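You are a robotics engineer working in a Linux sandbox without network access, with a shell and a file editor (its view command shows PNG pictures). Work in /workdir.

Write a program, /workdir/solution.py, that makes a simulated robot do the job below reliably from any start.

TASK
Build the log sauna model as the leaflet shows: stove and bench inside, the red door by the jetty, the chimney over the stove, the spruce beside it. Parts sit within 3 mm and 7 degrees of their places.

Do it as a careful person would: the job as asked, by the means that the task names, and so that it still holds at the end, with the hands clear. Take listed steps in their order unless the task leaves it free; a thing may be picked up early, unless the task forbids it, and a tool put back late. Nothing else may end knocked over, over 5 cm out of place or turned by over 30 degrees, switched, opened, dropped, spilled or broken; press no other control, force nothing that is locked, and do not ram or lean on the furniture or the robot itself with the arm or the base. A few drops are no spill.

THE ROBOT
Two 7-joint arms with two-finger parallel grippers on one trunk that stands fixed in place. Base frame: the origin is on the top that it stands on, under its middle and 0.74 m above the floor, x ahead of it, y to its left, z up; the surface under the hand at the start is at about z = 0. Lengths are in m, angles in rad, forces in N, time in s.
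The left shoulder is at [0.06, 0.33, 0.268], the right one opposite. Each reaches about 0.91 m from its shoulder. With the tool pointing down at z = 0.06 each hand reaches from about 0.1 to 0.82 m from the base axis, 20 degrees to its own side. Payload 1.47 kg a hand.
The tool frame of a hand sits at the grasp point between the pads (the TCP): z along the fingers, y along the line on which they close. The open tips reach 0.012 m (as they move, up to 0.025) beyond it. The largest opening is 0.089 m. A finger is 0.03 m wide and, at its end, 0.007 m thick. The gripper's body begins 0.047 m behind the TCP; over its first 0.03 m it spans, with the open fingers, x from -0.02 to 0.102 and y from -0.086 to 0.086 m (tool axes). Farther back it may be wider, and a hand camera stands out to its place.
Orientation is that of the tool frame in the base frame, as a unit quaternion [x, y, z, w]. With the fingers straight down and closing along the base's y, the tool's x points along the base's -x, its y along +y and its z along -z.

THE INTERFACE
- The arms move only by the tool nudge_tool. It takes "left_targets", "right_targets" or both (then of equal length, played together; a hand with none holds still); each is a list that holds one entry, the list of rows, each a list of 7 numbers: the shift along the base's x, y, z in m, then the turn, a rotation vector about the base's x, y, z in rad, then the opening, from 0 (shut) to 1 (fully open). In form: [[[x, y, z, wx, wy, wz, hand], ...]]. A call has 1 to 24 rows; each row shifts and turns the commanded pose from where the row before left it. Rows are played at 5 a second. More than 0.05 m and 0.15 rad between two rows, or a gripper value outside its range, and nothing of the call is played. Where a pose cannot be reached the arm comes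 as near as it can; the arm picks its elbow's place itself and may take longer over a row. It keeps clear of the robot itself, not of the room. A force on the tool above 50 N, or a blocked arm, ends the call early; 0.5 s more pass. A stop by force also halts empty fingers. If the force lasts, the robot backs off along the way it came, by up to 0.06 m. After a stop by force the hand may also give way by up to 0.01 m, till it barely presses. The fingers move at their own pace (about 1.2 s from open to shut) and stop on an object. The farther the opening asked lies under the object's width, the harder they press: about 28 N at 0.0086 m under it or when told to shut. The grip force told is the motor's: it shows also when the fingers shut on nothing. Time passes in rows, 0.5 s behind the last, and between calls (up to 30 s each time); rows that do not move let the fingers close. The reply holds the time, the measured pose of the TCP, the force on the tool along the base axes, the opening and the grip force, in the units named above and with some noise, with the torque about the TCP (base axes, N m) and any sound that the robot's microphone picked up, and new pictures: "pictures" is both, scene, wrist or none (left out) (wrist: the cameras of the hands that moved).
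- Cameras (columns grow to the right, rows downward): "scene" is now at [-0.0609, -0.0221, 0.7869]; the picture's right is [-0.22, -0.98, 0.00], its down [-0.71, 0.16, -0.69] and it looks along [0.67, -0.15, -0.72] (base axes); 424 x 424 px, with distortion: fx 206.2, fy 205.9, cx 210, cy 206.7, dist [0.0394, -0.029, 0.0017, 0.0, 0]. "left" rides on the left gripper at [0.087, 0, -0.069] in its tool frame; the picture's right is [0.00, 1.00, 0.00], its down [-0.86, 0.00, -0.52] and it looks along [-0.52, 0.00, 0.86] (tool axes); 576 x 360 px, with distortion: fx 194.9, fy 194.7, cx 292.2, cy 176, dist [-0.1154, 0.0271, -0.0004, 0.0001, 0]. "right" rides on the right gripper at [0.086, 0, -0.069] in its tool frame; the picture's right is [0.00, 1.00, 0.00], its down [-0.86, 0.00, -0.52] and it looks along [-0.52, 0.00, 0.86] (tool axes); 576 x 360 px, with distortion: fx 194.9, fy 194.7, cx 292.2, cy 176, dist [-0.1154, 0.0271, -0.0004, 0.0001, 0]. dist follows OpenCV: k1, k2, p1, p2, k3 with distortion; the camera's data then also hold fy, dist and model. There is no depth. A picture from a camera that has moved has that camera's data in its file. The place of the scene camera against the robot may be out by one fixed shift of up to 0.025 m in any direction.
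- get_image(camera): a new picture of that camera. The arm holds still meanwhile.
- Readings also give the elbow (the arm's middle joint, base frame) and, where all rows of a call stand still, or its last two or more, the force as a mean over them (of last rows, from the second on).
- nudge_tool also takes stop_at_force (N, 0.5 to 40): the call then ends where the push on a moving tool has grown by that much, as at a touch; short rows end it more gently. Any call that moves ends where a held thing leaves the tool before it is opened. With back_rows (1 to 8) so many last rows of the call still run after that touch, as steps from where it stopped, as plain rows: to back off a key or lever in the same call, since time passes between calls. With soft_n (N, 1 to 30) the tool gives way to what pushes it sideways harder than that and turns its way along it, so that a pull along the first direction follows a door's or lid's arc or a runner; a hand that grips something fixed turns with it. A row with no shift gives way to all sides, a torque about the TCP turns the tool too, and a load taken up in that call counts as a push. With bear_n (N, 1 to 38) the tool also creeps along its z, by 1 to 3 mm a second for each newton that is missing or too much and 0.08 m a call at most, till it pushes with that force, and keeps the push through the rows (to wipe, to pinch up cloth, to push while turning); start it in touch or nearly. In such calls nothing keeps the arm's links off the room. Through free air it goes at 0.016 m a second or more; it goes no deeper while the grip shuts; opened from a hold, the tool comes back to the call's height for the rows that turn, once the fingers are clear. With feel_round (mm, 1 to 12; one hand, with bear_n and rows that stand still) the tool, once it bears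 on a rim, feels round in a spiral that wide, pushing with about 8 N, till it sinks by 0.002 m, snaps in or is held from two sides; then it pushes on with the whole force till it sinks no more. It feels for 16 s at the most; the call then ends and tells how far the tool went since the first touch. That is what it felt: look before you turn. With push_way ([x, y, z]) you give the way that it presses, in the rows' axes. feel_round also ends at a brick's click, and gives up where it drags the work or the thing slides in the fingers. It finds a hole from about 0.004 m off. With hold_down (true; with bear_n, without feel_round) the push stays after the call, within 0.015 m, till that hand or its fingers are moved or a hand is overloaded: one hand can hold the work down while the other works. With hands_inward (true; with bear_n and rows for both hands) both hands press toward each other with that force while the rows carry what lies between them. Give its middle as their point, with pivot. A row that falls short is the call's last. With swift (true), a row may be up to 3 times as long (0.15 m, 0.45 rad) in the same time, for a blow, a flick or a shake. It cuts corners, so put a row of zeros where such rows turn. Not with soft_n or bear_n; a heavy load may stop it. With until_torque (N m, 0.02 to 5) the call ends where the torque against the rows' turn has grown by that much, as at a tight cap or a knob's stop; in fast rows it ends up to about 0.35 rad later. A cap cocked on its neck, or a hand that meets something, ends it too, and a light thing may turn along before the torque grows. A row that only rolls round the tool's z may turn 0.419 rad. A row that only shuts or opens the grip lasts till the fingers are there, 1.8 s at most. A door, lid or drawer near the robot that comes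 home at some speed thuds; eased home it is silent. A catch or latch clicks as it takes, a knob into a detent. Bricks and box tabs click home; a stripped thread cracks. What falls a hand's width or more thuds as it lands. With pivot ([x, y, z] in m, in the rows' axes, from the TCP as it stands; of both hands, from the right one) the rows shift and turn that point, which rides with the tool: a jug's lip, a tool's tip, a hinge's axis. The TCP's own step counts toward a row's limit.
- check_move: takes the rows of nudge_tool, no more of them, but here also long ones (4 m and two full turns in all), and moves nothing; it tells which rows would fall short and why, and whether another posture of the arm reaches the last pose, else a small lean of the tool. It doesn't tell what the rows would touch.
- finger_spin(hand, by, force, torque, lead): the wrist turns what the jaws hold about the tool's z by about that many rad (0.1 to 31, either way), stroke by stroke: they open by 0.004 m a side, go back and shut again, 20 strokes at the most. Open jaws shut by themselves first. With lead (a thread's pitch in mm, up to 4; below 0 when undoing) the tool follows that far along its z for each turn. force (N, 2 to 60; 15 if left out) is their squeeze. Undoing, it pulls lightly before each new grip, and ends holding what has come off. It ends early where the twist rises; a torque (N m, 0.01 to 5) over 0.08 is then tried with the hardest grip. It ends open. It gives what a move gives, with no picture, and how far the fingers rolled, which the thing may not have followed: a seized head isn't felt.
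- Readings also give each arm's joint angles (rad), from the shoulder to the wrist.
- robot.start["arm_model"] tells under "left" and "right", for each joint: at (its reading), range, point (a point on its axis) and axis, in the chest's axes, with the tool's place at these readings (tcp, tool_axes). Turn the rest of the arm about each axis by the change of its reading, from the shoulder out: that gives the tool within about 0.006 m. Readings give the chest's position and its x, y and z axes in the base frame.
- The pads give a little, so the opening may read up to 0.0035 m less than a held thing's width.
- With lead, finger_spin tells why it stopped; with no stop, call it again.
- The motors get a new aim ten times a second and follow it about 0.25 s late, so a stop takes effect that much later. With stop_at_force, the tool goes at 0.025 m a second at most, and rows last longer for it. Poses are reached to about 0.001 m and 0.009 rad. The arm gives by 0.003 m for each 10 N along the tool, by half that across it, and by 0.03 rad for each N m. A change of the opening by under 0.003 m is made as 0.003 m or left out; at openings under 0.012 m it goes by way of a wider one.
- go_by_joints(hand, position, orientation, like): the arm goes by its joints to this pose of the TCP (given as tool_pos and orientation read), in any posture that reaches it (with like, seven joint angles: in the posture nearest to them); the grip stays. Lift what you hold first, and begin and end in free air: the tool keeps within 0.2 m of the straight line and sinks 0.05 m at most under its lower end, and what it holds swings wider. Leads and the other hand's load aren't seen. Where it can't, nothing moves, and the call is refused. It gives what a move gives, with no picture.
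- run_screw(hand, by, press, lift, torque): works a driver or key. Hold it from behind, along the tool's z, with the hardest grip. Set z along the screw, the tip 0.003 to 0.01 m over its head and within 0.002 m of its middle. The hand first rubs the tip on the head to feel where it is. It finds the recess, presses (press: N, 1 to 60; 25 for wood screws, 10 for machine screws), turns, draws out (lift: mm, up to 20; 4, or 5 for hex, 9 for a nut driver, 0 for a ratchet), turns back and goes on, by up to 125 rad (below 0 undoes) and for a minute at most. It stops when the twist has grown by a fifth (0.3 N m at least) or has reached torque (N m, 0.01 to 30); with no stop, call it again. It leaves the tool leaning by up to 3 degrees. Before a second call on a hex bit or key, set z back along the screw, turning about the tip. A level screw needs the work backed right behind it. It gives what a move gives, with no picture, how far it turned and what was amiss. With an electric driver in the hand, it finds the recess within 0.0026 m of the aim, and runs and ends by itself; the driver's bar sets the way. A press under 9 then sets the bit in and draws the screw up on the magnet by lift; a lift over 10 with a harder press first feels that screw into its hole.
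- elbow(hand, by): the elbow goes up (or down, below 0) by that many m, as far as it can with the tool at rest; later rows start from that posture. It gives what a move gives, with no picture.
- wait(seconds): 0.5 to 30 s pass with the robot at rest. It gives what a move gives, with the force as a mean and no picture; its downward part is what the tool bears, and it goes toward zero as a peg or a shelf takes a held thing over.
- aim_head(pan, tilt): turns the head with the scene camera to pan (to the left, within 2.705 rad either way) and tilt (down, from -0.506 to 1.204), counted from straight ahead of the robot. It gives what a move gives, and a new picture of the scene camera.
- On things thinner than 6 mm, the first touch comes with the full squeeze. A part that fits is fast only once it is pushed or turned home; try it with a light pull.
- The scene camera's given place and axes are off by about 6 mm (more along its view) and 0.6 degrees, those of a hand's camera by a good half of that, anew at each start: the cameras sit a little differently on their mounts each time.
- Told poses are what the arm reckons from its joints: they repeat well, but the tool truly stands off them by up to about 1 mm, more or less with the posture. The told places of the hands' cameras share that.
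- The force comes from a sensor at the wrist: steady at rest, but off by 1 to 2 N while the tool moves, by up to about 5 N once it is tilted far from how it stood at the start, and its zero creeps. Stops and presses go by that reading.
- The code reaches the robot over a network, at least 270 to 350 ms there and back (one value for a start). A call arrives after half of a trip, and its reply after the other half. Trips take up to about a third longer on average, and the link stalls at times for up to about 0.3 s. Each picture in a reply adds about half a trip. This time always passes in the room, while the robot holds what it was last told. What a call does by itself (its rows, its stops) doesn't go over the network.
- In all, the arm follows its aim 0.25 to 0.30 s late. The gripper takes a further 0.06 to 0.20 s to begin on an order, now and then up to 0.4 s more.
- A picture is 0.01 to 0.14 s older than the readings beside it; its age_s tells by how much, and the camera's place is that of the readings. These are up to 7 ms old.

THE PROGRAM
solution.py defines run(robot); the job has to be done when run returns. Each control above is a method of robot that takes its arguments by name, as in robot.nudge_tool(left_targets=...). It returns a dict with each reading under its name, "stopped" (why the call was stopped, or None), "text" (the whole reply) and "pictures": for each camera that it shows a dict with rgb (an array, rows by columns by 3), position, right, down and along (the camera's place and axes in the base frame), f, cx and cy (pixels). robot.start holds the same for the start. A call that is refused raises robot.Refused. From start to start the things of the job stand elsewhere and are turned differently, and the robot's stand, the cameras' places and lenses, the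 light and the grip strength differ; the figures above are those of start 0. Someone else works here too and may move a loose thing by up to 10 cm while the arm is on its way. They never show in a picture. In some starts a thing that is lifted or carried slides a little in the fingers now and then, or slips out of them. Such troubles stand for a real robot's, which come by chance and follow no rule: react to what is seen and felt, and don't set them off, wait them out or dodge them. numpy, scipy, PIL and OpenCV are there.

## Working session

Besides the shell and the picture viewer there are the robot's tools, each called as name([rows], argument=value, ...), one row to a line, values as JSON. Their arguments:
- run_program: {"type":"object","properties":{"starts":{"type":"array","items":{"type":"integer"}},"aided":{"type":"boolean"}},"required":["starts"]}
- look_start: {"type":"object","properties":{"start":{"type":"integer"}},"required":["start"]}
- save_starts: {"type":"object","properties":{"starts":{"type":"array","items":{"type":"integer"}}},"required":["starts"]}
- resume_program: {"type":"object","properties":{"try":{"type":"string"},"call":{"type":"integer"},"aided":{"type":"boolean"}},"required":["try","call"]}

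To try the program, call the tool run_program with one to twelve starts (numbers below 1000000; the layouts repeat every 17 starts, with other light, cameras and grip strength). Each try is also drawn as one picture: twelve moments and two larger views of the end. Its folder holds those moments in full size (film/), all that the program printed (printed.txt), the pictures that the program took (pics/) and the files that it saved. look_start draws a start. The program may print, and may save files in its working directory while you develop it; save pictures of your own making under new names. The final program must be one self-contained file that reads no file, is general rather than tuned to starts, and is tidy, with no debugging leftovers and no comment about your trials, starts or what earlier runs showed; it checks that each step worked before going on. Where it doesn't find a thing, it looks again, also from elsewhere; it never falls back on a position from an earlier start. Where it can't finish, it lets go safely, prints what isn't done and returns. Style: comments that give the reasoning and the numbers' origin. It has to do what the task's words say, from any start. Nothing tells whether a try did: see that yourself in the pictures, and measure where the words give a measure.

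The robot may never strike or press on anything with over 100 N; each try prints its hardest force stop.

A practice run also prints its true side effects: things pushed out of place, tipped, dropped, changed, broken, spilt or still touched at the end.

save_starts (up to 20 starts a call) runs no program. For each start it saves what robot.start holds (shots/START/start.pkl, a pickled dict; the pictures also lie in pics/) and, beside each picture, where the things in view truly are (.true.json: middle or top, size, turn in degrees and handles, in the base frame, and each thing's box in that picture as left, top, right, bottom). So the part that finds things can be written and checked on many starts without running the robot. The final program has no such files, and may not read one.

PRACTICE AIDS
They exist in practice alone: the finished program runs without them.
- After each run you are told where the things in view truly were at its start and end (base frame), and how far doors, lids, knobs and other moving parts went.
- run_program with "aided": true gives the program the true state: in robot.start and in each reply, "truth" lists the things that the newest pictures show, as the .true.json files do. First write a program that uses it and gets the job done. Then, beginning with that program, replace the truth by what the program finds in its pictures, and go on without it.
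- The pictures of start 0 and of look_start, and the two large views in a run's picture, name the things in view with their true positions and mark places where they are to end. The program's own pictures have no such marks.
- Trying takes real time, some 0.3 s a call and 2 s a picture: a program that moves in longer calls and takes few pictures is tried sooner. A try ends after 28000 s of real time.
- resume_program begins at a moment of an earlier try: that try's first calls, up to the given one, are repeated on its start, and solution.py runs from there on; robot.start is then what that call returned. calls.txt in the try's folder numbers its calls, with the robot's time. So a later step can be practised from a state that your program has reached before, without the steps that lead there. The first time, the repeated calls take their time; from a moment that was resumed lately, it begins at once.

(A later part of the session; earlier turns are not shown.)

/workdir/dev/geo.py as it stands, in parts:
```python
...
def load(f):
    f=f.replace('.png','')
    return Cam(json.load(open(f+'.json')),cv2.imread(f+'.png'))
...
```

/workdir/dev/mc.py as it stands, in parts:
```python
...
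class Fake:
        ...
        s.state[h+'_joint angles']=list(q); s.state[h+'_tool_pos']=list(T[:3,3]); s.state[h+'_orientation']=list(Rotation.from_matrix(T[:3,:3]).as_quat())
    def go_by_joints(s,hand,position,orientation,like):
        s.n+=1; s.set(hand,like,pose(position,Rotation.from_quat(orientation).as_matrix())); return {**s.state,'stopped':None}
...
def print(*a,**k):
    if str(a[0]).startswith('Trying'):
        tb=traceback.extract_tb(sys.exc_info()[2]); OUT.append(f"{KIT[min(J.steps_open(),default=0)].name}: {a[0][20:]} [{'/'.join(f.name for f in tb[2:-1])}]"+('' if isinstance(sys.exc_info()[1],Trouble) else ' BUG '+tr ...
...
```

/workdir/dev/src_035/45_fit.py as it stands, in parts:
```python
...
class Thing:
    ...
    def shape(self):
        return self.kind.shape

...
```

```bash
cd /workdir && cat src/80_job.py
```

```text
# ---------------------------------------------------------------------------
# Building
# ---------------------------------------------------------------------------

SOCKETED = (STOVE, BENCH, SPRUCE, CHIMNEY)      # on a socket's rim these stop 8 mm high
SURE_EDGES = 0.55       # true poses have about 0.9 of their edges borne out in close pictures
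MOST_MOVES = 16         # for one step, with all that may go wrong in it
MOST_SEARCHES = 4       # of the whole table, for a part that stays lost


def squared_up(place, grip):
    """A part's pose in the tool once the jaws have shut: they centre it and turn it to lie flat on them."""
    turned = turn_onto(place[:3, :3] @ grip.tool[:3, 1], Y) @ place[:3, :3]
    pinched = apply(place, grip.tool[:3, 3]) * [1, 0, 1]
    return pose(pinched - turned @ grip.tool[:3, 3], turned)


def present_grip(arm):
    return Grips(tool=inverse(arm.load.pose)[None], width=np.array([arm.load.width]))


def see_foot(spruce, view):
    """Turn a held spruce about its trunk till its foot matches the picture; the round crown tells nothing of that."""
    angles, crown = np.arange(-44, 45, 2) * DEG, Thing(SPRUCE_CROWN, spruce.pose, held=True)
    feet = [Thing(SPRUCE_FOOT, spruce.pose @ pose(rotation=turn(z=angle)), held=True) for angle in angles]
    doubts = doubt(0.3, 0.3, 0.1, 0.1)
    agreed = np.array([refine({foot: doubts}, [view], [crown], reaches=(1.5, 1.5))[foot] for foot in feet])
    # A square looks alike each quarter turn, so the peak's middle is found on a circle of four times the angle.
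    weights = np.maximum(agreed - 0.8 * agreed.max(), 0)
    peak = weights @ np.exp(4j * angles)
    print("   foot", round(agreed.max(), 2), round(np.median(agreed), 2), round(abs(peak) / (weights.sum() + 1e-9), 2), round(np.angle(peak) / 4 / DEG, 1))  # DEBUG
    if agreed.max() > max(0.55, np.median(agreed) + 0.2) and abs(peak) > 0.9 * weights.sum():
        spruce.pose = spruce.pose @ pose(rotation=turn(z=np.angle(peak) / 4))


def see_load(arm, view):
    """Find how the part sits in the fingers by now. Between flat pads it can only slide along them,
    which it does the way that is or was downward, and turn about the line of closing."""
    part, doubts = arm.load, np.array([0.7 * MM, 0.3 * MM, 0.7 * MM, 0.5 * DEG, 0.7 * DEG, 0.5 * DEG])
    before, down = part.pose, unit(-arm.pose[2, :3] * [1, 0, 1])
    ways = [down] + [part.down] * bool(down @ part.down < 0.95)
    slides = MM * np.vstack([0 * X, 2.5 * X, -2.5 * X] + [np.outer((-2.5, 2.5, 5, 7.5, 10), way) for way in ways])
    # A fit that differs from the last one has to be clearly better.
    handicaps = 0.04 * slides.any(1) + 3 * length(slides)
    agreed = best_fit(part, shifted(before, slides), doubts, [view], handicaps=handicaps)
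    if part.kind is CHIMNEY and agreed < 0.8:
        # Held by the narrow rim of its cap, it may also lean toward either pad.
        cap, leans = pose(apply(before, part.shape.high * Z)), np.array([0, -3, 3, -6, 6]) * DEG
        leaning = cap @ pose(rotation=turn(*np.outer(np.cross(before[:3, 2], Y), leans))) @ inverse(cap) @ before
        starts = shifted(leaning[:, None], slides).reshape(-1, 4, 4)
        handicaps = np.add.outer(0.08 * (leans != 0), handicaps).ravel()
        agreed = best_fit(part, starts, doubts * [1, 3, 1, 3, 1, 3], [view], handicaps=handicaps)
    if agreed < max(0.6, 0.75 * part.kind.sharpness):
        angles, shifts = combinations(np.array([0, -3, 3, -6, 6, -10, 10, -15, 15]) * DEG, (0, -2, 2))
        pinch = pose((fingertip(arm.opening) - 8 * MM) * Z)
        starts = pinch @ pose(np.outer(shifts * MM, X), turn(y=angles)) @ inverse(pinch) @ part.pose
        agreed = best_fit(part, starts, doubts * 1.5, [view], handicaps=0.05 * (shifts != 0) + 0.08 * (angles != 0))
    part.down = down
    if part.kind is SPRUCE:
        see_foot(part, view)
        agreed = best_fit(part, [part.pose], doubts, [view])
    print("   load", round(agreed, 2), (twist_between(before, part.pose) * 1000).round(1), round(arm.opening * 1000, 1))  # DEBUG
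    if agreed < SURE_EDGES * part.kind.sharpness:
        part.astray = True
        raise Trouble(f"the {part.kind.name} sits in the fingers in no way that can be made out")


class Builder(Workshop):
    leaflet_way = None      # while the leaflet is out of its place: the poses that lead from there to one aside
    lost = 0                # searches in a row that have not found the part that comes next

    def hover(self, arm, tool):
        """Go to a pose over this one, with the hand and its load 20 mm above all that stands near."""
        room = self.relief().headroom(apply(tool, arm.outline()), 8)
        self.go(arm, shifted(tool, max(HOVER, 0.02 - room) * UP))

    def reach_for(self, arm, part, tool):
        """Hover over a loose part with the tool (in the part's frame), and see that it is still there."""
        self.open_wide(arm)
        self.hover(arm, part.pose @ tool)
        view, before = arm.look(), part.pose
        # What has twice been made out from three sides counts for more than one poor picture.
        if not self.confirm(part, [view]) and part.examined < 2:
            self.examine(part, [view])
            raise Trouble(f"the {part.kind.name} did not show where it had been seen")
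        if gap(before, part.pose)[1] > 0.5:
            raise Trouble(f"seen closely, the {part.kind.name} lies the other way round")

    def shut_on(self, arm, grip):
        """Shut the jaws and tell whether they hold what they should. The pads give by up to 3.5 mm."""
        arm.open_to(0)
        return -4 * MM < arm.opening - grip.width < 2 * MM

    def hold(self, arm, part, place, grip):
        """Note that the arm now holds the part, which was in that pose."""
        part.pose, part.held = squared_up(inverse(arm.pose) @ place, grip), True
        part.width, part.down, part.astray, arm.load = grip.width, unit(-arm.pose[2, :3] * [1, 0, 1]), False, part

    def take(self, move):
        arm, part, grip, kind = move.arm, move.part, move.grip, move.part.kind
        part.pose = part.pose @ move.frame
        self.reach_for(arm, part, grip.tool)
        (cost,), (play,) = room_for_hand(kind, grip[None], part.pose, self.relief(part))
        if part.kind is not kind or np.isinf(cost):
            raise Trouble(f"seen closely, the {kind.name} needs another plan")
        arm.open_to(grip.width + 2 * play)
        if arm.approach(part.pose @ grip.tool, (0.03, 0.015)) > 2 * MM or not self.shut_on(arm, grip):
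            arm.open_to(grip.width + 2 * play)
            arm.rise(HOVER)
            self.examine(part)
            raise Trouble(f"the fingers did not get hold of the {kind.name}")
        self.loose.remove(part)
        self.hold(arm, part, part.pose, grip)
        arm.rise(HOVER)
        see_load(arm, arm.look())

    def drag(self, move):
        """Press on a part with the shut fingers, whose pads hold better than the table does, and slide it."""
        arm, part, tool, way = move.arm, move.part, move.drag.tool, move.drag.way
        self.reach_for(arm, part, tool)
        arm.open_to(0)
        start = part.pose @ tool
        short = arm.approach(start, (0.03, 0.012), beyond=4 * MM)
        if abs(short) < 3 * MM:
            tools = np.array([start, *way[1:] @ tool])
            # 2.5 mm deeper than the first touch makes about 5 N.
            tools[:, 2, 3] = arm.pose[2, 3] - 2.5 * MM
            arm.slide(*tools, step=5 * MM, touch=15)
            part.pose = shifted(arm.pose @ inverse(tool), (2.5 * MM - short) * UP)
        arm.rise(HOVER)
        self.examine(part)

    def hand_over(self, giver, handover):
        part, taker, grip = giver.load, handover.arm, handover.grip
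        self.go(giver, handover.place @ inverse(part.pose))
        see_load(giver, giver.look())
        if room_between_hands(present_grip(giver)[0], grip) < 2 * MM:
            raise Trouble(f"the {part.kind.name} has slid too far in the fingers to be handed over")
        offered = Thing(part.kind, giver.pose @ part.pose)
        hand = Thing(Kind("hand", hand_shape(giver.opening)), giver.pose)
        taker.open_to(grip.width + 2 * HANDOVER_PLAY)
        taker.travel(offered.pose @ grip.tool @ pose(-0.1 * Z), Relief(self.things + [offered, hand], floor=-0.02))
        try:
            taker.slide(offered.pose @ grip.tool @ pose(-0.05 * Z), step=0.01, touch=4)
            # The two arms reckon their places a millimetre or two apart, so the taker looks for itself.
            view, doubts = taker.look(), doubt(2, 2, 0.5, 0.5)
            starts = shifted(offered.pose, 2.5 * MM * np.array([0 * X, X, -X, Y, -Y, Z, -Z]))
            refine({offered: doubts}, [view], [hand])
            agreed = best_fit(offered, [offered.pose, *starts], doubts, [view], [hand], handicaps=[0] + [0.05] * 7)
            print("   offered", round(agreed, 2), (twist_between(giver.pose @ part.pose, offered.pose) * 1000).round(1))  # DEBUG
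            tool = offered.pose @ grip.tool
            if (agreed < SURE_EDGES * part.kind.sharpness or taker.approach(tool, (0.03, 0.015), -tool[:3, 2]) > 2 * MM
                    or not self.shut_on(taker, grip)):
                raise Trouble(f"the {taker.side} hand did not get hold of the {part.kind.name}")
            giver.load = None
            self.hold(taker, part, offered.pose, grip)
        finally:
            leaver, stayer = (giver, taker) if taker.load else (taker, giver)
            if leaver.asked_opening == 0:
                leaver.open_to(leaver.opening + 2 * HANDOVER_PLAY)
            leaver.slide(leaver.pose @ pose(-0.05 * Z), leaver.pose @ pose(-0.11 * Z), step=0.01)
            leaver.park(Relief(self.things + [Thing(Kind("hand", hand_shape(stayer.opening)), stayer.pose), offered],
                               floor=-0.02))

    def slide_leaflet(self, way):
        """Take the leaflet by its left edge and slide it over the table through these poses."""
        arm, way = self.left, np.array([self.leaflet.pose, *way])
        cost, tool, posture = leaflet_grip(way, self.relief(self.leaflet), arm)
        if np.isinf(cost):
            raise Trouble("the leaflet cannot be got hold of")
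        arm.open_to(0.05)
        self.go(arm, way[0] @ tool @ LEAFLET_OFF, posture)
        try:
            if not arm.slide(way[0] @ tool, step=0.01, touch=4):
                arm.open_to(0)
                arm.slide(*way[1:] @ tool, step=0.01, touch=15)
                x, y, _ = (arm.pose @ inverse(tool))[:3, 3]
                self.leaflet.pose = pose([x, y, 0], way[-1, :3, :3])
        finally:
            arm.open_to(0.05)
            arm.slide(arm.pose @ LEAFLET_OFF, step=0.01)
        self.find_leaflet()

    def way_for_leaflet(self):
        if self.leaflet_way is not None:
            return self.leaflet_way
        return way_aside(self.leaflet, self.relief(self.leaflet), self.left)

    def set_leaflet_aside(self):
        self.find_leaflet()
        way = self.leaflet_way = self.way_for_leaflet()
        if way is None:
            raise Trouble("seen closely, the leaflet cannot be set aside")
        # After a push that fell short it is swung back already.
        swung = gap(self.leaflet.pose, way[-1])[1] < 4 * DEG
        self.slide_leaflet(way[-1:] if swung else way[1:])

    def put_leaflet_back(self):
        self.find_leaflet()
        self.slide_leaflet(self.leaflet_way[-2::-1])
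        distance, angle = gap(self.leaflet.pose, self.leaflet_way[0])
        print("   leaflet back", round(distance * 1000), round(angle / DEG, 1))  # DEBUG
        if distance < 0.02 and angle < 5 * DEG:
            self.leaflet_way = None

    def see_plinth(self, views):
        """Fit the plinth to close pictures; if it has been moved, look for it."""
        plinth, doubts = Thing(PLINTH, self.plinth.pose), doubt(1.5, 0.001, 0.01, 0.5)
        others = self.fixtures + self.built + self.loose + [arm.load for arm in self.arms if arm.load]
        starts = shifted(plinth.pose, np.array([(0, 0, 0)] + [(*p, 0) for p in circle(3 * MM, 8)]))
        agreed = best_fit(plinth, starts, doubts, views, others, handicaps=[0] + [0.03] * 8)
        if agreed < 0.7:
            pushed = Thing(PLINTH, plinth.pose)
            refine({pushed: doubt(5, 0.001, 0.01, 2)}, views, others, reaches=(10, 8, 6, 4, 3))
            agreed = best_fit(plinth, [plinth.pose, pushed.pose], doubts, views, others, handicaps=[0, 0.05])
        print("   plinth", round(agreed, 2), (twist_between(self.plinth.pose, plinth.pose) * 1000).round(1))  # DEBUG
        if agreed < SURE_EDGES:
            self.find_plinth()
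            raise Trouble("the plinth was not where it had been seen")
        self.move_plinth(plinth.pose)

    def toward_collar(self, place, view, chimney):
        """The chimney's place, moved toward where the collar shows: the roof has over a millimetre of play. The fit is
        good to about 0.6 mm. The chimney follows by 1.5 mm at most, and draws the roof along for the rest."""
        others = [thing for thing in self.things if thing.kind is not ROOF] + [chimney]
        roof = Thing(ROOF, self.plinth.pose @ STEPS[KIT.index(ROOF)][1])
        collar = apply(inverse(roof.pose), place[:3, 3])
        starts = shifted(roof.pose, np.array([(0, 0, 0)] + [(*p, 0) for p in circle(2 * MM, 4)]))
        agreed = best_fit(roof, starts, doubt(1.5, 0.5, 0.3, 1), [view], others, handicaps=[0] + [0.03] * 4)
        off = (apply(roof.pose, collar) - place[:3, 3]) * [1, 1, 0]
        print("   collar", round(agreed, 2), (off * 1000).round(1))  # DEBUG
        return shifted(place, unit(off) * np.clip(length(off) - 0.6 * MM, 0, 1.5 * MM)) if agreed > 0.7 else place

    def put(self, arm, place, final):
        """Lower the load into its seat on the plinth (final), or onto a spot from which it will be taken again."""
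        part, seat = arm.load, inverse(self.plinth.pose) @ place
        self.hover(arm, place @ inverse(part.pose))
        # Chamfers lead a part in from about a millimetre off. If it stops on a rim, the next tries go round the aim.
        # The spruce's foot also jams if it is turned by over 2 degrees.
        aims, shorts = [(0, 0, 0)] + [(x, y, 0) for x, y in circle(1.3 * MM, 4)], []
        aims += [(0, 0, yaw * DEG) for yaw in (4, -4, 8, -8) if part.kind is SPRUCE]
        for x, y, yaw in aims if final else aims[:1]:
            view = arm.look()
            see_load(arm, view)
            if final:
                self.see_plinth([view])
                place = self.plinth.pose @ seat
                if part.kind is CHIMNEY:
                    place = self.toward_collar(place, view, part)
            relief, tool = self.relief(), twisted(place, [x, y, 0, 0, 0, yaw]) @ inverse(part.pose)
            (cost,), (play,) = room_for_hand(part.kind, present_grip(arm), place, relief, LAST_PLAYS)
            if np.isinf(cost + posture_costs(arm.chain, tool[None], relief)[0]):
                raise Trouble(f"there is no room for the hand as it holds the {part.kind.name} now")
            short = arm.approach(tool, (0.035, 0.02, 0.016), beyond=(1.5 if final else 6) * MM)
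            print("   short", round(short * 1000, 1), (twist_between(tool, arm.pose) * 1000).round(1), arm.force)  # DEBUG
            if final and part.kind in SOCKETED and 4 * MM < short < 13 * MM:
                # The arm gives only 0.15 mm sideways for each newton: a chamfer needs more than a touch to lead it.
                short = arm.approach(tool, (), beyond=1.5 * MM, touch=12)
                print("   pushed", round(short * 1000, 1), (twist_between(tool, arm.pose) * 1000).round(1), arm.force)  # DEBUG
            if short < -4.5 * MM:
                x, y, _ = apply(place, part.shape.middle) / MM
                self.unseen.append(obstacle(box(x - 40, x + 40, y - 40, y + 40, 0, 25, "white")))
                arm.rise(HOVER)
                raise Trouble(f"there is nothing under the {part.kind.name} where it was to be set down")
            # A log that rides on a chamfer stops 2 mm high or more, and not twice at one height.
            repeated = np.isclose(shorts, short, atol=0.4 * MM).any()
            if short < (4 * MM if repeated or part.kind in SOCKETED or not final else 1.8 * MM):
                return self.let_go(arm, play)
            shorts.append(short)
            arm.rise(HOVER - short if short < 0.03 else 0.015)
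        part.astray = not final
        raise Trouble(f"the {part.kind.name} does not go down into its place")

    def let_go(self, arm, play):
        """Leave the load where it is, and see that it has stayed there."""
        part, arm.load = arm.load, None
        part.pose, part.held, part.examined = arm.pose @ part.pose, False, 0
        self.loose.append(part)
        arm.open_to(part.width + 2 * play)
        arm.rise(HOVER)
        self.open_wide(arm)
        view = arm.look()
        before = part.pose  # DEBUG
        agreed = best_fit(part, [part.pose, *self.seats_near(part)], doubt(1.5, 0.5, 1, 2), [view], self.things)
        print("   let go", round(agreed, 2), (twist_between(before, part.pose) * 1000).round(1))  # DEBUG
        part.support = agreed
        if agreed < 0.7 * part.kind.sharpness:
            self.examine(part, [view])

    def unload(self, arm, goal=None):
        """Go on with a part that a trouble has left in the hand: to the goal if that can be, else to a free spot."""
        part, relief = arm.load, self.relief()
        if arm.empty:
            arm.load = None
            self.find_near(part.kind, arm.pose[:3, 3])
            self.take_stock()
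            return self.inspect()
        places = resting_poses(part.kind, relief, [arm])
        costs = REGRIP_COST + 3 * (places[:, 2, 2] < 0.9)
        if goal is not None and not part.astray:
            places = np.concatenate([places, goal @ part.kind.symmetries])
            costs = np.r_[costs, np.zeros(len(part.kind.symmetries))]
        totals = costs + access_costs(part.kind, present_grip(arm), places, relief, [arm]).ravel()
        if np.isfinite(totals.min()) and not part.astray:
            return self.put(arm, places[totals.argmin()], costs[totals.argmin()] == 0)
        # With no telling how it hangs, it is lowered till it touches.
        spot = apply(places[0], part.shape.middle)
        self.go(arm, hand_pose([*spot[:2], 0.05 + part.shape.radius], 0))
        arm.approach(hand_pose([*spot[:2], 0.02], 0), ())
        self.let_go(arm, 0.015)

    def seated(self, part, step):
        """Whether the part is in that step's place, well within the task's 3 mm and 7 degrees."""
        kind, seat = STEPS[step]
        middle = pose(kind.shape.middle)
        distances, angles = gap(part.pose @ kind.symmetries @ middle, self.plinth.pose @ seat @ middle)
        return part.kind is kind and ((distances < 2.5 * MM) & (angles < 4 * DEG)).any()

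    def steps_left(self):
        """The steps still to do, after counting as built the loose parts that are seen in their places."""
        for step, part in itertools.product(self.steps_open(), self.loose):
            if step in self.steps_open() and self.seated(part, step):
                part.step, part.seat = step, inverse(self.plinth.pose) @ part.pose
                self.loose.remove(part)
                self.built.append(part)
        return self.steps_open()

    def inspect(self):
        """See that the parts put in last are still in their places; those that are not count as loose."""
        views = []
        for _ in range(2):
            views.append(self.look_at(self.plinth.middle + 0.05 * UP, 0.14, views))
        self.see_plinth(views)
        # Parts further down are locked in by these, or hidden under the roof.
        under_roof = max((part.step for part in self.built if part.kind is ROOF), default=0)
        for part in [part for part in self.built[-3:] if part.step >= under_roof]:
            agreed = best_fit(part, [part.pose], doubt(1.5, 0.5, 1, 2), views, self.things)
            print("   inspect", part.kind.name, round(agreed, 2), (twist_between(self.plinth.pose @ part.seat, part.pose) * 1000).round(1))  # DEBUG
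            if agreed < SURE_EDGES * part.kind.sharpness or not self.seated(part, part.step):
                self.built.remove(part)
                self.loose.append(part)
                self.examine(part)

    def neighbours(self, part):
        """The three loose parts nearest to this one, as far as the hand's body, 86 mm to each side, could meet them."""
        gaps = {other: length(other.middle - part.middle) - other.shape.radius - part.shape.radius
                for other in self.loose if other is not part}
        return [other for other in sorted(gaps, key=gaps.get)[:3] if gaps[other] < 0.086]

    def helped_by_leaflet(self, planner, cost):
        """Whether the planner does much better than this cost with the leaflet set aside, or all the way aside."""
        way = self.way_for_leaflet() if self.leaflet and cost >= LEAFLET_COST + 4 else None
        if way is None or gap(self.leaflet.pose, way[-1])[0] < 0.02:
            return False
        present, self.leaflet.pose = self.leaflet.pose, way[-1]
        cost_aside = planner().cost
        self.leaflet.pose = present
        return cost_aside + LEAFLET_COST < cost

    def advance(self, step):
        """Make the next move toward that step's end."""
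        kind, seat = STEPS[step]
        for arm in self.arms:
            if arm.load:
                # After a trouble, going on with the part and setting it down for a new grip are tried in turn.
                goes_on = self.troubles % 2 and arm.load.kind is kind
                return self.unload(arm, self.plinth.pose @ seat if goes_on else None)
        if not self.surveyed:
            self.survey()
        if not self.stock_taken:
            self.take_stock()
        parts = [part for part in self.loose if part.kind is kind]
        if not parts:
            self.lost += 1
            self.stock_taken, self.surveyed = False, self.lost != 2
            raise Trouble(f"no {kind.name} is to be seen")
        self.lost = 0
        # One that has come to lie on the plinth is in the way, and goes first.
        parts = [part for part in parts if self.plinth.is_under(part.middle)] or parts
        whim = 0.5 * max(self.troubles - 1, 0)
        planners = [lambda: plan(parts, self.plinth.pose @ seat, self.relief, self.arms, whim),
                    lambda: plan_drag(parts[0], self.relief(parts[0]), self.arms)]
        if parts[0].examined:
            planners += [functools.partial(plan_clearing, other, self.relief, self.arms)
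                         for other in self.neighbours(parts[0])]
        for planner in planners:
            move = planner()
            if self.helped_by_leaflet(planner, move.cost):
                return self.set_leaflet_aside()
            if np.isfinite(move.cost):
                return self.carry_out(move)
        self.examine(parts[0])
        raise Trouble(f"the hands cannot get at the {kind.name}")

    def carry_out(self, move):
        arms = [move.arm] + ([move.handover.arm] if move.handover else [])
        if not all(arm.calibrated for arm in arms):
            return self.calibrate(min(arms, key=lambda arm: arm.calibrated))
        if move.drag:
            return self.drag(move)
        self.take(move)
        if move.handover:
            self.hand_over(move.arm, move.handover)
        self.put(arms[-1], move.place, move.final)

    def build(self):
        """Take the steps in their order, and tell which are left undone."""
        moves, troubles, inspected = [0] * (len(STEPS) + 1), [0] * (len(STEPS) + 1), False
        while self.steps_left() or not inspected:
            step = min(self.steps_left(), default=len(STEPS))
            if moves[step] == MOST_MOVES or self.lost == MOST_SEARCHES:
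                break
            moves[step] += 1
            self.troubles, inspected = troubles[step], False
            try:
                if step < len(STEPS):
                    self.advance(step)
                elif self.leaflet_way is not None:
                    self.put_leaflet_back()
                else:
                    self.inspect()
                    inspected = True
            except Exception as trouble:    # a sum that fails on odd pictures is met like any other trouble
                print(f"Trying again, since {trouble}.")
                troubles[step] += 1
                # So much trouble means that things are not where they are thought to be.
                self.surveyed &= troubles[step] % 5 > 0
        return self.steps_left()

    def withdraw(self):
        """Set down whatever is still held, put the leaflet back and take the hands clear."""
        for self.troubles in range(5):
            try:
                for arm in self.arms:
                    if arm.load:
                        self.unload(arm)
                if self.leaflet_way is not None and self.troubles < 2:
                    self.put_leaflet_back()
                for arm in self.arms:
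                    arm.park(self.relief())
                return
            except Exception as trouble:
                print(f"Trying again, since {trouble}.")


def run(robot):
    builder = Builder(robot)
    undone = builder.build()
    builder.withdraw()
    print("Not in place: " + ", ".join(KIT[step].name for step in undone) if undone else "The sauna is built.")
```

```bash
cd /workdir && python - <<'E'
import json
for c in ('scene','right','left'):
    d=json.load(open(f'shots/110/pics/000_{c}.true.json'))
    it=d if isinstance(d,list) else d.get('things',d)
    for t in it:
        s=json.dumps(t)
        if 'stove' in s or 'bench' in s: print(c,s[:400])
E
cat tr.py | head -30
```

```text
scene {"name": "model sauna bench", "centre": [0.645, -0.841, 0.025], "size": [0.026, 0.044, 0.032], "yaw": -25.0, "tilt": 0, "foot_top_z": [0.009, 0.041], "box": [275, 184, 284, 190]}
right {"name": "model sauna bench", "centre": [0.645, -0.841, 0.025], "size": [0.026, 0.044, 0.032], "yaw": -25.0, "tilt": 0, "foot_top_z": [0.009, 0.041], "box": [-16, 174, 46, 198]}
left {"name": "model sauna bench", "centre": [0.645, -0.841, 0.025], "size": [0.026, 0.044, 0.032], "yaw": -25.0, "tilt": 0, "foot_top_z": [0.009, 0.041], "box": [-17, 207, 29, 224]}
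import json,pickle
def truth(i):
    out=[]
    for c in ['scene','right','left']:
        d=json.load(open(f'shots/{i}/pics/000_{c}.true.json'))
        for t in d['things']:
            if not any(t['name']==o['name'] and t['centre']==o['centre'] for o in out): out.append(t)
    return out
if __name__=='__main__':
    for i in range(17):
        d=pickle.load(open(f'shots/{i}/start.pkl','rb'))
        print('---',i,d['left_tool_pos'],d['right_tool_pos'])
        for t in sorted(truth(i),key=lambda t:(t['name'],t['centre'][0])):
            ex={k:v for k,v in t.items() if k not in('name','centre','size','yaw','tilt','foot_top_z','box')}
            print(' ',t['name'].replace('model ',''),*t['centre'],'y',int(t['yaw']),('t %d'%t['tilt'] if t['tilt'] else ''),*( t['foot_top_z'] if (t['tilt'] or t['foot_top_z'][0]<.005) else []),ex or '', end=';')
        print()
```

```bash
cd /workdir && cat src/55_plan.py
```

```text
# ---------------------------------------------------------------------------
# Grips, and chains of them that take a part from where it lies to its place
# ---------------------------------------------------------------------------

# Ways to come at a part or to leave it: the play of each jaw and the room outside it (mm), and a cost.
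JAW_PLAYS = ((7, 4, 0.0), (4, 3, 0.6), (2.5, 2, 1.5), (1.5, 1, 4.0))
# A plan that is under way is not given up for the last millimetre: the hand stops at a touch.
LAST_PLAYS = (*JAW_PLAYS, (1.5, 0, 8.0))
HANDOVER_PLAY = 6 * MM
# From the grip on the leaflet to where the hand is clear of it: back and up its slope, so that the wrist stays high.
LEAFLET_OFF = pose(-0.06 * Z - 0.045 * X)
HOVER = 0.045           # the hand stops this far above a grip or a place, to look
# Costs count a slant of 40 degrees as 1. On that scale:
REGRIP_COST, HANDOVER_COST, LEAFLET_COST = 6.0, 12.0, 8.0


class Grips(SimpleNamespace):
    """A table of grips on a part: the tool's pose in the part's frame, the width between the jaws,
    a cost, and a number shared by the grips that come from one direction to one stretch of the part."""

    def __getitem__(self, chosen):
        return Grips(**{name: column[chosen] for name, column in vars(self).items()})

    def best_by_direction(self, costs, count):
        order = np.lexsort((costs, self.direction))
        rank = np.arange(len(order)) - np.searchsorted(self.direction[order], self.direction[order])
        return order[(rank < count) & np.isfinite(costs[order])]


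@functools.cache
def all_grips(kind):
    shape, rows = kind.shape, []
    steps = np.arange(-shape.radius, shape.radius, MM)
    for number, axis in enumerate(kind.grip_axes):
        start = -Z if abs(axis[2]) < 0.5 else X
        cells = shape.middle + (steps[:, None, None] * start + steps[:, None] * np.cross(axis, start)).reshape(-1, 3)
        enter, leave = shape.crossings(cells, np.tile(axis, (len(cells), 1)))
        hit = enter < leave
        near, far = np.where(hit, enter, np.inf).min(1), np.where(hit, leave, -np.inf).max(1)
        cells, near, far = cells[hit.any(1)] - shape.middle, near[hit.any(1)], far[hit.any(1)]
        for step in range(24):
            way = turn(*axis * step * 15 * DEG) @ start
            side = np.cross(axis, way)
            x, z = cells @ side, cells @ way
            for aside in np.arange(-4, 5) * (10 * MM if np.ptp(x) > 0.06 else 5 * MM):
                lane, wider_lane = np.abs(x - aside) < 16 * MM, np.abs(x - aside) < 18 * MM
                for tip in (z[lane].min() + np.array([6, 9, 12, 16, 21, 28, 36, 45]) * MM if lane.any() else ()):
                    between, about = lane & (z < tip), wider_lane & (z < tip + 2 * MM)
                    low, high = near[between].min(), far[between].max()
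                    # The jaws must meet faces or ridges. On a slope they would squeeze the part out.
                    if max(low - near[about].min(), far[about].max() - high) > 0.4 * MM or tip > z[lane].max() + 3 * MM:
                        continue
                    touched = between & (z > tip - 38 * MM) & (near < low + 0.6 * MM) & (far > high - 0.6 * MM)
                    if touched.sum() < 12 or high - low > 0.06:
                        continue
                    lever = length(cells[touched].mean(0) * [1, 1, 0.5])
                    cost = 30 / np.sqrt(touched.sum() + 20) + (lever / 0.03) ** 2 + abs(aside) / 0.05
                    tcp = shape.middle + aside * side + (low + high) / 2 * axis + (tip - fingertip(high - low)) * way
                    stretch = 1 + np.sign(aside) * (abs(aside) > 0.025)
                    rows += [(pose(tcp, np.transpose([flip * side, flip * axis, way])), high - low, cost,
                              int(150 * number + 6 * step + 2 * stretch + (flip > 0))) for flip in (1, -1)]
    return Grips(**dict(zip(("tool", "width", "cost", "direction"), map(np.array, zip(*rows)))))


@functools.lru_cache(maxsize=40)
def own_relief(kind, up):
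    """The part alone, with this direction of it upward and its middle at the origin, and its pose there."""
    place = pose(rotation=turn_onto(up, UP)) @ pose(-kind.shape.middle)
    return Relief([Thing(kind, place)], around((0, 0), 0.14), floor=-1.0), place


def room_for_hand(kind, grips, place, relief, plays_to_try=JAW_PLAYS):
    """For grips on a part in this pose: the cost of the widest play that the
    surroundings and the part itself leave the jaws (inf: none), and that play."""
    own, own_place = own_relief(kind, tuple(place[2, :3].round(2)))
    costs, plays = np.full(len(grips.tool), np.inf), np.zeros(len(grips.tool))
    tools, own_tools = ((T @ grips.tool).astype(np.float32) for T in (place, own_place))
    widths = np.round(grips.width / MM) * MM
    # Slanted by more than 70 degrees, the hand's body meets the table before the fingers get anywhere.
    worth_trying = tools[:, 2, 2] < -np.cos(70 * DEG)
    for width in np.unique(widths[worth_trying]):
        for play, room, cost in plays_to_try:
            left = np.flatnonzero(worth_trying & (widths == width) & np.isinf(costs))
            opening = width + 2 * play * MM
            pads, rest = hand_points(opening)
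            # The tips come forward as the jaws close.
            over_ground = 2 * MM + max(fingertip(width) - fingertip(opening), 0)
            for frames, ground, points, margin, least in (
                    (tools, relief, pads, room, over_ground), (own_tools, own, pads, int(play > 3), 0),
                    (tools, relief, rest, room + 3, 5 * MM), (own_tools, own, rest, 3, 2 * MM)):
                left = left[ground.headroom(apply(frames[left], points), margin) > (least if room else least / 3)]
            # A part that sits a little askew in the fingers swings the hand's body out by much more.
            cramped = relief.headroom(apply(tools[left], rest), 13) < 12 * MM
            costs[left], plays[left] = cost + 1.5 * cramped, play * MM
    return costs, plays


def posture_costs(chain, tools, relief):
    """How awkward it is for an arm to come down onto these poses (inf: it cannot)."""
    costs = np.full(len(tools), np.inf)
    near = np.flatnonzero(length(apply(tools, [[0, 0, -0.22]])[:, 0] - chain.shoulder) < 0.78)
    if len(near):
        joints, reaches = chain.solve(tools[near])
        near, joints = near[reaches], joints[reaches]
    if len(near):
        above, reaches = chain.solve(shifted(tools[near], HOVER * UP), joints)
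        clear = relief.arm_headroom(chain, joints)
        to_ends = np.minimum(joints - chain.low, chain.high - joints)
        slant = np.arccos(np.clip(-tools[near, 2, 2], -1, 1))
        cost = ((slant / (40 * DEG)) ** 2 + (np.maximum(1 - to_ends / 0.3, 0) ** 2).sum(1)
                + np.maximum(1 - clear / 0.02, 0) * 3 + np.maximum(np.abs(above - joints).max(1) - 0.25, 0) * 5)
        # A wrist that is bent back has to pass through its straight posture to get there.
        cost += 2 * np.clip((0.45 - joints[:, 5]) / 0.6, 0, 1)
        costs[near] = np.where(reaches & (clear > 0), cost + chain.distrust(joints), np.inf)
    return costs


def access_costs(kind, grips, places, relief, arms):
    """What it costs to take a part from each pose, or to leave it there: by pose, arm and grip."""
    costs = np.full((len(places), len(arms), len(grips.tool)), np.inf, np.float32)
    room = np.array([room_for_hand(kind, grips, place, relief)[0] for place in places]).reshape(costs.shape[::2])
    where, which = np.nonzero(np.isfinite(room))
    for k, arm in enumerate(arms):
        for some in np.array_split(np.arange(len(where)), len(where) // 2000 + 1):
            i, j = where[some], which[some]
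            costs[i, k, j] = room[i, j] + arm.reluctance + posture_costs(arm.chain, places[i] @ grips.tool[j], relief)
    return costs


def cheapest(costs):
    return np.unravel_index(costs.argmin(), costs.shape)


def resting_poses(kind, relief, arms):
    """Poses in which a part may be set down on the way: on roomy, flat spots within easy reach."""
    pitch = 4 * MM
    spots = np.dstack(np.meshgrid(np.arange(0.34, 0.85, pitch), np.arange(-1.0, 0.9, pitch)))
    ground = relief.under(spots, 2)
    flat = (cv2.dilate(ground, None) - cv2.erode(ground, None) < MM) & (np.abs(ground - TRAY_HEIGHT / 2) < 6 * MM)
    room = cv2.distanceTransform(flat.astype(np.uint8), cv2.DIST_L2, 5) * pitch
    # The arms are most agile about 0.52 m from their shoulders.
    strains = [np.abs(length(spots - arm.chain.shoulder[:2]) - 0.52) for arm in arms]
    poses = []
    for strain in strains + [np.max(strains, 0)]:
        best = cheapest(np.where(room > 0.025, 0.3 * strain - np.minimum(room, 0.08), np.inf))
        room[length(spots - spots[best]) < 0.05] = 0
        for down in kind.downs:
            poses.extend(kind.resting(down, *spots[best], np.arange(12) * 30 * DEG, ground[best]))
    points = apply(np.array(poses), kind.shape.skin(8 * MM))
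    level = relief.under(points, 7).max(1) - relief.under(points).min(1) < MM
    return np.array(poses)[level]


def room_between_hands(first, second):
    """How near two hands with these grips get to each other, as the one comes and the other goes."""
    room = np.inf
    for holder, mover in ((first, second), (second, first)):
        points = np.vstack(hand_points(mover.width + 2 * HANDOVER_PLAY))[::3]
        points = np.vstack([points - back * Z for back in (0, 0.015, 0.03)])
        room = min(room, hand_shape(holder.width).depths(apply(inverse(holder.tool) @ mover.tool, points)).min())
    return room


def meeting_pose(arms, grips, relief):
    """The part's pose in the air in which two arms hold it best with these grips, and its cost."""
    random = np.random.default_rng(0)
    places = pose(random.uniform([0.42, -0.15, 0.2], [0.6, 0.15, 0.3], (4000, 3)), Rotation.random(4000, 0).as_matrix())
    tools = [places @ grip.tool for grip in grips]
    # Each hand comes from its own side and rather from above.
    inward = (tools[0] - tools[1])[:, :3, 2] @ unit(arms[1].chain.shoulder - arms[0].chain.shoulder)
    fit = (inward > 0.9) & (np.maximum(tools[0][:, 2, 2], tools[1][:, 2, 2]) < -0.2)
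    costs = np.where(fit, 0, np.inf)
    for arm, tool, grip in zip(arms, tools, grips):
        for back in (0, 0.1):
            fit = np.isfinite(costs)
            stand = tool[fit] @ pose(-back * Z)
            room = relief.headroom(apply(stand, hand_points(grip.width)[1]), 20)
            costs[fit] += np.where(room > 0.03, posture_costs(arm.chain, stand, relief) / 2, np.inf)
    return places[costs.argmin()], costs.min()


class Move(SimpleNamespace):
    """The next move of a part: an arm takes it (in this frame, one of its symmetries) with a grip,
    perhaps hands it over, and sets it down in a pose, which is final or not. The cost is that of the whole way."""
    handover = drag = None


def plan_direct(part, grips, goals, to_goals, relief, arms):
    totals = access_costs(part.kind, grips, part.pose[None], relief, arms) + grips.cost + to_goals
    goal, arm, grip = best = cheapest(totals)
    return Move(cost=totals[best], part=part, frame=np.eye(4), arm=arms[arm], grip=grips[grip],
                place=goals[goal], final=True)


def plan_detour(part, grips, goals, to_goals, relief, arms):
    """The best way with up to three stops, or with a handover, to turn the part over or to change arms."""
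    kind = part.kind
    from_here = access_costs(kind, grips, part.pose @ kind.symmetries, relief, arms)
    chosen = np.unique(np.concatenate([grips.best_by_direction(grips.cost + costs, 2)
                                       for costs in (0, *from_here.min(0), *to_goals.min(0))]))
    grips, from_here = grips[chosen], from_here[..., chosen]
    rests = resting_poses(kind, relief, arms)
    places = np.concatenate([goals, rests])
    access = np.concatenate([to_goals[..., chosen], access_costs(kind, grips, rests, relief, arms)])
    # Backward from the goal: the cost of finishing from each pose, and from each grip.
    from_place = np.where(np.arange(len(places)) < len(goals), 0, np.inf)
    for _ in range(4):
        onward = access + from_place[:, None, None]
        from_place[len(goals):] = REGRIP_COST + (access + grips.cost + onward.min(0)).min((1, 2))[len(goals):]
    taking, finishing = from_here.min(0) + grips.cost, onward.min(0)

    def move(cost, first, last):
        place = onward[:, last[0], last[1]].argmin()
        return Move(cost=cost, part=part, frame=kind.symmetries[from_here[:, first[0], first[1]].argmin()],
                    arm=arms[first[0]], grip=grips[first[1]], place=places[place], final=place < len(goals))

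    best = move((taking + finishing).min(), *[cheapest(taking + finishing)] * 2)
    # The hands' bodies need the two grips to come from well apart.
    apart = grips.tool[:, :3, 2] @ grips.tool[:, :3, 2].T < np.cos(75 * DEG)
    for giver, taker in itertools.permutations(range(2)):
        totals = np.where(apart, HANDOVER_COST + taking[giver][:, None] + grips.cost + finishing[taker], np.inf)
        # The cheapest pairs may all crowd round the part's middle, so a sample of the dearer ones follows them.
        ranks = np.r_[:1500, np.geomspace(1500, max(np.isfinite(totals).sum(), 1500), 1500).astype(int)]
        pairs = np.argsort(totals, None)[np.unique(ranks.clip(max=totals.size - 1))]
        for first, second in zip(*np.unravel_index(pairs, totals.shape)):
            if totals[first, second] > best.cost - 1.5 or np.isinf(totals[first, second]):
                break
            room = room_between_hands(grips[first], grips[second])
            total = totals[first, second] + (max(0.015 - room, 0) / 0.005) ** 2
            if room > 4 * MM and total < best.cost - 1.5:
                meeting, cost = meeting_pose((arms[giver], arms[taker]), (grips[first], grips[second]), relief)
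                if total + cost / 2 < best.cost:
                    best = move(total + cost / 2, (giver, first), (taker, second))
                    best.handover = SimpleNamespace(arm=arms[taker], grip=grips[second], place=meeting)
    return best


def pressing_pose(part, places, relief, arms):
    """The cost, the arm and the tool's pose (in the part's frame) for a shut hand to press on
    the part's top, near its centre of weight, and to stay on it through these poses of the part."""
    alone, centre = Relief([part]), apply(part.pose, part.shape.balance)
    spots = centre + MM * np.array([(0, 0, 0)] + [(*p, 0) for r in (5, 9) for p in circle(r, 8)])
    spots[:, 2] = alone.under(spots)
    spots = spots[spots[:, 2] > spots[:, 2].max() - MM]
    spot, yaw, pitch = combinations(np.arange(len(spots)), np.arange(24) * 15 * DEG, np.arange(-6, 7) * 10 * DEG)
    # A slanted hand bears on an edge of its tips.
    tools = hand_pose(spots[spot], yaw, pitch) @ pose(np.outer(np.sign(pitch), 0.016 * X) - fingertip(0) * Z)
    tools, choices = inverse(part.pose) @ tools, []
    for arm in arms:
        costs = arm.reluctance + length((spots[spot] - centre)[:, :2]) / (5 * MM)
        for place in places:
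            left = np.flatnonzero(np.isfinite(costs))
            pads, rest = (apply(place @ tools[left], points) for points in hand_points(0))
            clear = (relief.headroom(pads, 3) > 2 * MM) & (relief.headroom(rest, 6) > 6 * MM)
            costs[left] += np.where(clear, posture_costs(arm.chain, place @ tools[left], relief), np.inf) / len(places)
        choices.append((costs.min(), arm, tools[costs.argmin()]))
    return min(choices, key=lambda choice: choice[0])


def plan_drag(part, relief, arms):
    """A way over level ground to where the jaws can get at a part that lies hemmed in or too far out."""
    kind, middle = part.kind, pose(part.middle)
    steps = np.stack(np.meshgrid(np.arange(-25, 26), np.arange(-25, 26), np.arange(-7, 8), indexing="ij"), -1)
    twists = np.zeros((steps[..., 0].size, 6))
    twists[:, [0, 1, 5]] = steps.reshape(-1, 3) * [8 * MM, 8 * MM, 9 * DEG]
    places = (twisted(middle, twists) @ inverse(middle) @ part.pose).reshape(*steps.shape[:3], 4, 4)
    # The part may brush past things: its outline is taken 3 mm smaller. Its middle has to stay borne.
    points = part.shape.core(3 * MM)
    ground = relief.under(part.middle[None])[0]
    free = np.array([relief.under(apply(row, points)).max(-1) < ground + 5 * MM for row in places])
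    inner = 0.7 * (points[::10] - part.shape.middle) + part.shape.middle
    free &= relief.under(apply(places, inner)).min(-1) > ground - MM
    here = (steps == 0).all(-1)
    distance = np.where(here, 0, np.inf)
    for _ in range(45):
        distance = np.where(free | here, np.minimum(distance, minimum_filter(distance, 3) + 1), np.inf)
    cells = np.random.default_rng(0).permutation(np.argwhere(np.isfinite(distance) & ~here))[:150]
    if not len(cells):
        return Move(cost=np.inf)
    grips = all_grips(kind)
    grips = grips[np.isfinite(room_for_hand(kind, grips, part.pose, Relief([], floor=ground))[0])]
    grips = grips[grips.best_by_direction(grips.cost, 3)]
    access = access_costs(kind, grips, places[tuple(cells.T)], relief, arms).min(1) + grips.cost
    # The place is to allow several good grips, not just one.
    costs = np.sort(access, 1)[:, :8].mean(1) + 0.15 * distance[tuple(cells.T)]
    for k in np.argsort(costs)[:min(np.isfinite(costs).sum(), 20)]:
        way = [cells[k]]
        while distance[tuple(way[0])]:
            cell = tuple(way[0])
            before = np.argwhere((np.abs(steps - steps[cell]).max(-1) == 1) & (distance < distance[cell]))
            way.insert(0, before[length(steps[tuple(before.T)]).argmin()])
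        way = places[tuple(np.transpose(way))]
        cost, arm, tool = pressing_pose(part, way[np.linspace(0, len(way) - 1, 4).astype(int)], relief, arms)
        if np.isfinite(cost):
            return Move(cost=cost + costs[k], part=part, arm=arm, drag=SimpleNamespace(tool=tool, way=way))
    return Move(cost=np.inf)


def plan_clearing(part, relief_without, arms):
    """A move that takes a part out of another one's way to a free spot, upright if that can be."""
    kind, grips, relief = part.kind, all_grips(part.kind), relief_without(part)
    taking = grips.cost + access_costs(kind, grips, part.pose[None], relief, arms).min((0, 1))
    if np.isinf(taking.min()):
        return plan_drag(part, relief, arms)
    grips, rests = grips[grips.best_by_direction(taking, 2)], resting_poses(kind, relief_without(), arms)
    to_rests = access_costs(kind, grips, rests, relief, arms) + 3 * (rests[:, 2, 2, None, None] < 0.9)
    move = plan_direct(part, grips, rests, to_rests, relief, arms)
    move.final = False
    return move


def plan(parts, goal, relief_without, arms, whim=0.0):
    """The next move that brings one of these like parts to the goal at the least cost (inf: there is none).
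    The grips' costs are changed at random by up to whim, so that a grip that has failed gives way to another."""
    kind = parts[0].kind
    goals, grips = goal @ kind.symmetries, all_grips(kind)[:]
    grips.cost = grips.cost + np.random.default_rng(int(10 * whim)).uniform(0, whim, 2000)[grips.direction]
    to_goals = access_costs(kind, grips, goals, relief_without(*parts), arms)
    best = Move(cost=np.inf)
    for planner, good_enough in ((plan_direct, 4.0), (plan_detour, 4.0 + REGRIP_COST)):
        for part in parts:
            if best.cost > good_enough + whim:
                move = planner(part, grips, goals, to_goals, relief_without(part), arms)
                best = move if move.cost < best.cost else best
    return best


def way_aside(leaflet, relief, arm):
    """Poses that take the leaflet out from under the right upper arm, which cannot sink past its top edge to reach far
    things (None: this arm cannot do it). It is swung back about its left end, away from the parts, and pushed right."""
    end = apply(leaflet.pose, [0, 0.211, 0])
    swung = pose(end, turn(z=-10 * DEG)) @ pose([0, -0.211, 0])
    # Its left corner keeps just behind the line on which it stood, where no part can lie.
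    along = turn(z=-3 * DEG) @ leaflet.pose[:3, 1]
    # With that corner at y = -0.525 it is well clear of the right arm, and the left arm is near the end of its reach.
    for y in (-0.525, -0.5, -0.475):
        way = np.array([leaflet.pose, swung, shifted(swung, min(y - end[1], 0) * along)])
        # The grip has to have some ease in hand, since the leaflet must also be got back.
        if leaflet_grip(way, relief, arm)[0] < 8:
            return way


def leaflet_grip(way, relief, arm):
    """The cost, the tool's pose (in the leaflet's frame) and the first posture for holding its left edge through
    these poses. The hand lies about level, camera down, with its wrist bent away from the right shoulder."""
    up_slope, dip, swivel = combinations((0.14, 0.16, 0.18, 0.2), (0, 0.08, 0.16), (0.35, 0.7))
    tools = LEAFLET_FACE @ pose(np.outer(up_slope, Z) + [-0.002, 0.211, 0], turn(x=dip) @ np.transpose([-Z, X, -Y]))
    joints = np.tile([0.9, 0.9, 0, 1.5, 2.3, 0.8, -0.3], (len(tools), 1))
    joints[:, 2], costs, postures = swivel, 0, []
    for stands in (way[0] @ tools @ LEAFLET_OFF, *(way[:, None] @ tools), way[-1] @ tools @ LEAFLET_OFF):
        joints, reaches = arm.chain.solve(stands, joints)
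        hand = apply(stands, np.vstack(hand_points(0.05)))
        room = np.minimum(relief.headroom(hand, 6), relief.arm_headroom(arm.chain, joints))
        # A wrist or an elbow that stands straight cannot follow rows in all directions.
        cost = 0.3 / np.abs(joints[:, 5]) + 0.02 / room + 30 * np.maximum(0.8 - joints[:, 3], 0)
        costs = costs + np.where(reaches & (room > 0), cost + arm.chain.distrust(joints), np.inf)
        postures.append(joints)
    return costs.min(), tools[costs.argmin()], postures[0][[costs.argmin()]]
```

```bash
cd /workdir && python - <<'E'
import json,glob,os,cv2,numpy as np
def proj(d,p):
    r=np.array(p)-np.array(d['position']); x=r@np.array(d['right']); y=r@np.array(d['down']); z=r@np.array(d['along'])
    if z<=0: return None
    x/=z;y/=z; k=d.get('dist',[0]*5); r2=x*x+y*y; s=1+k[0]*r2+k[1]*r2*r2
    return d['f']*x*s+d['cx'], d.get('fy',d['f'])*y*s+d['cy'], z
tiles=[]
P=(0.68,-0.94,0.015)
for f in sorted(glob.glob('runs/035_start110/pics/*.json')):
    n=int(os.path.basename(f)[:3])
    if n>230: break
    d=json.load(open(f)); im=cv2.imread(f[:-4]+'png'); q=proj(d,P)
    if q is None: continue
    u,v,z=q
    if not(0<u<im.shape[1] and 0<v<im.shape[0]) or z>0.42: continue
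    h=int(0.12*d['f']/z)
    pad=cv2.copyMakeBorder(im,300,300,300,300,cv2.BORDER_CONSTANT)
    c=pad[int(v)+300-h:int(v)+300+h,int(u)+300-h:int(u)+300+h]
    c=cv2.resize(c,(210,210),interpolation=cv2.INTER_CUBIC); cv2.putText(c,os.path.basename(f)[:9],(2,14),0,0.5,(0,255,255),1); tiles.append(c)
print(len(tiles))
while len(tiles)%6: tiles.append(tiles[0]*0)
cv2.imwrite('v/a.png',np.vstack([np.hstack(tiles[i:i+6]) for i in range(0,len(tiles),6)]))
E
```

```text
30
```

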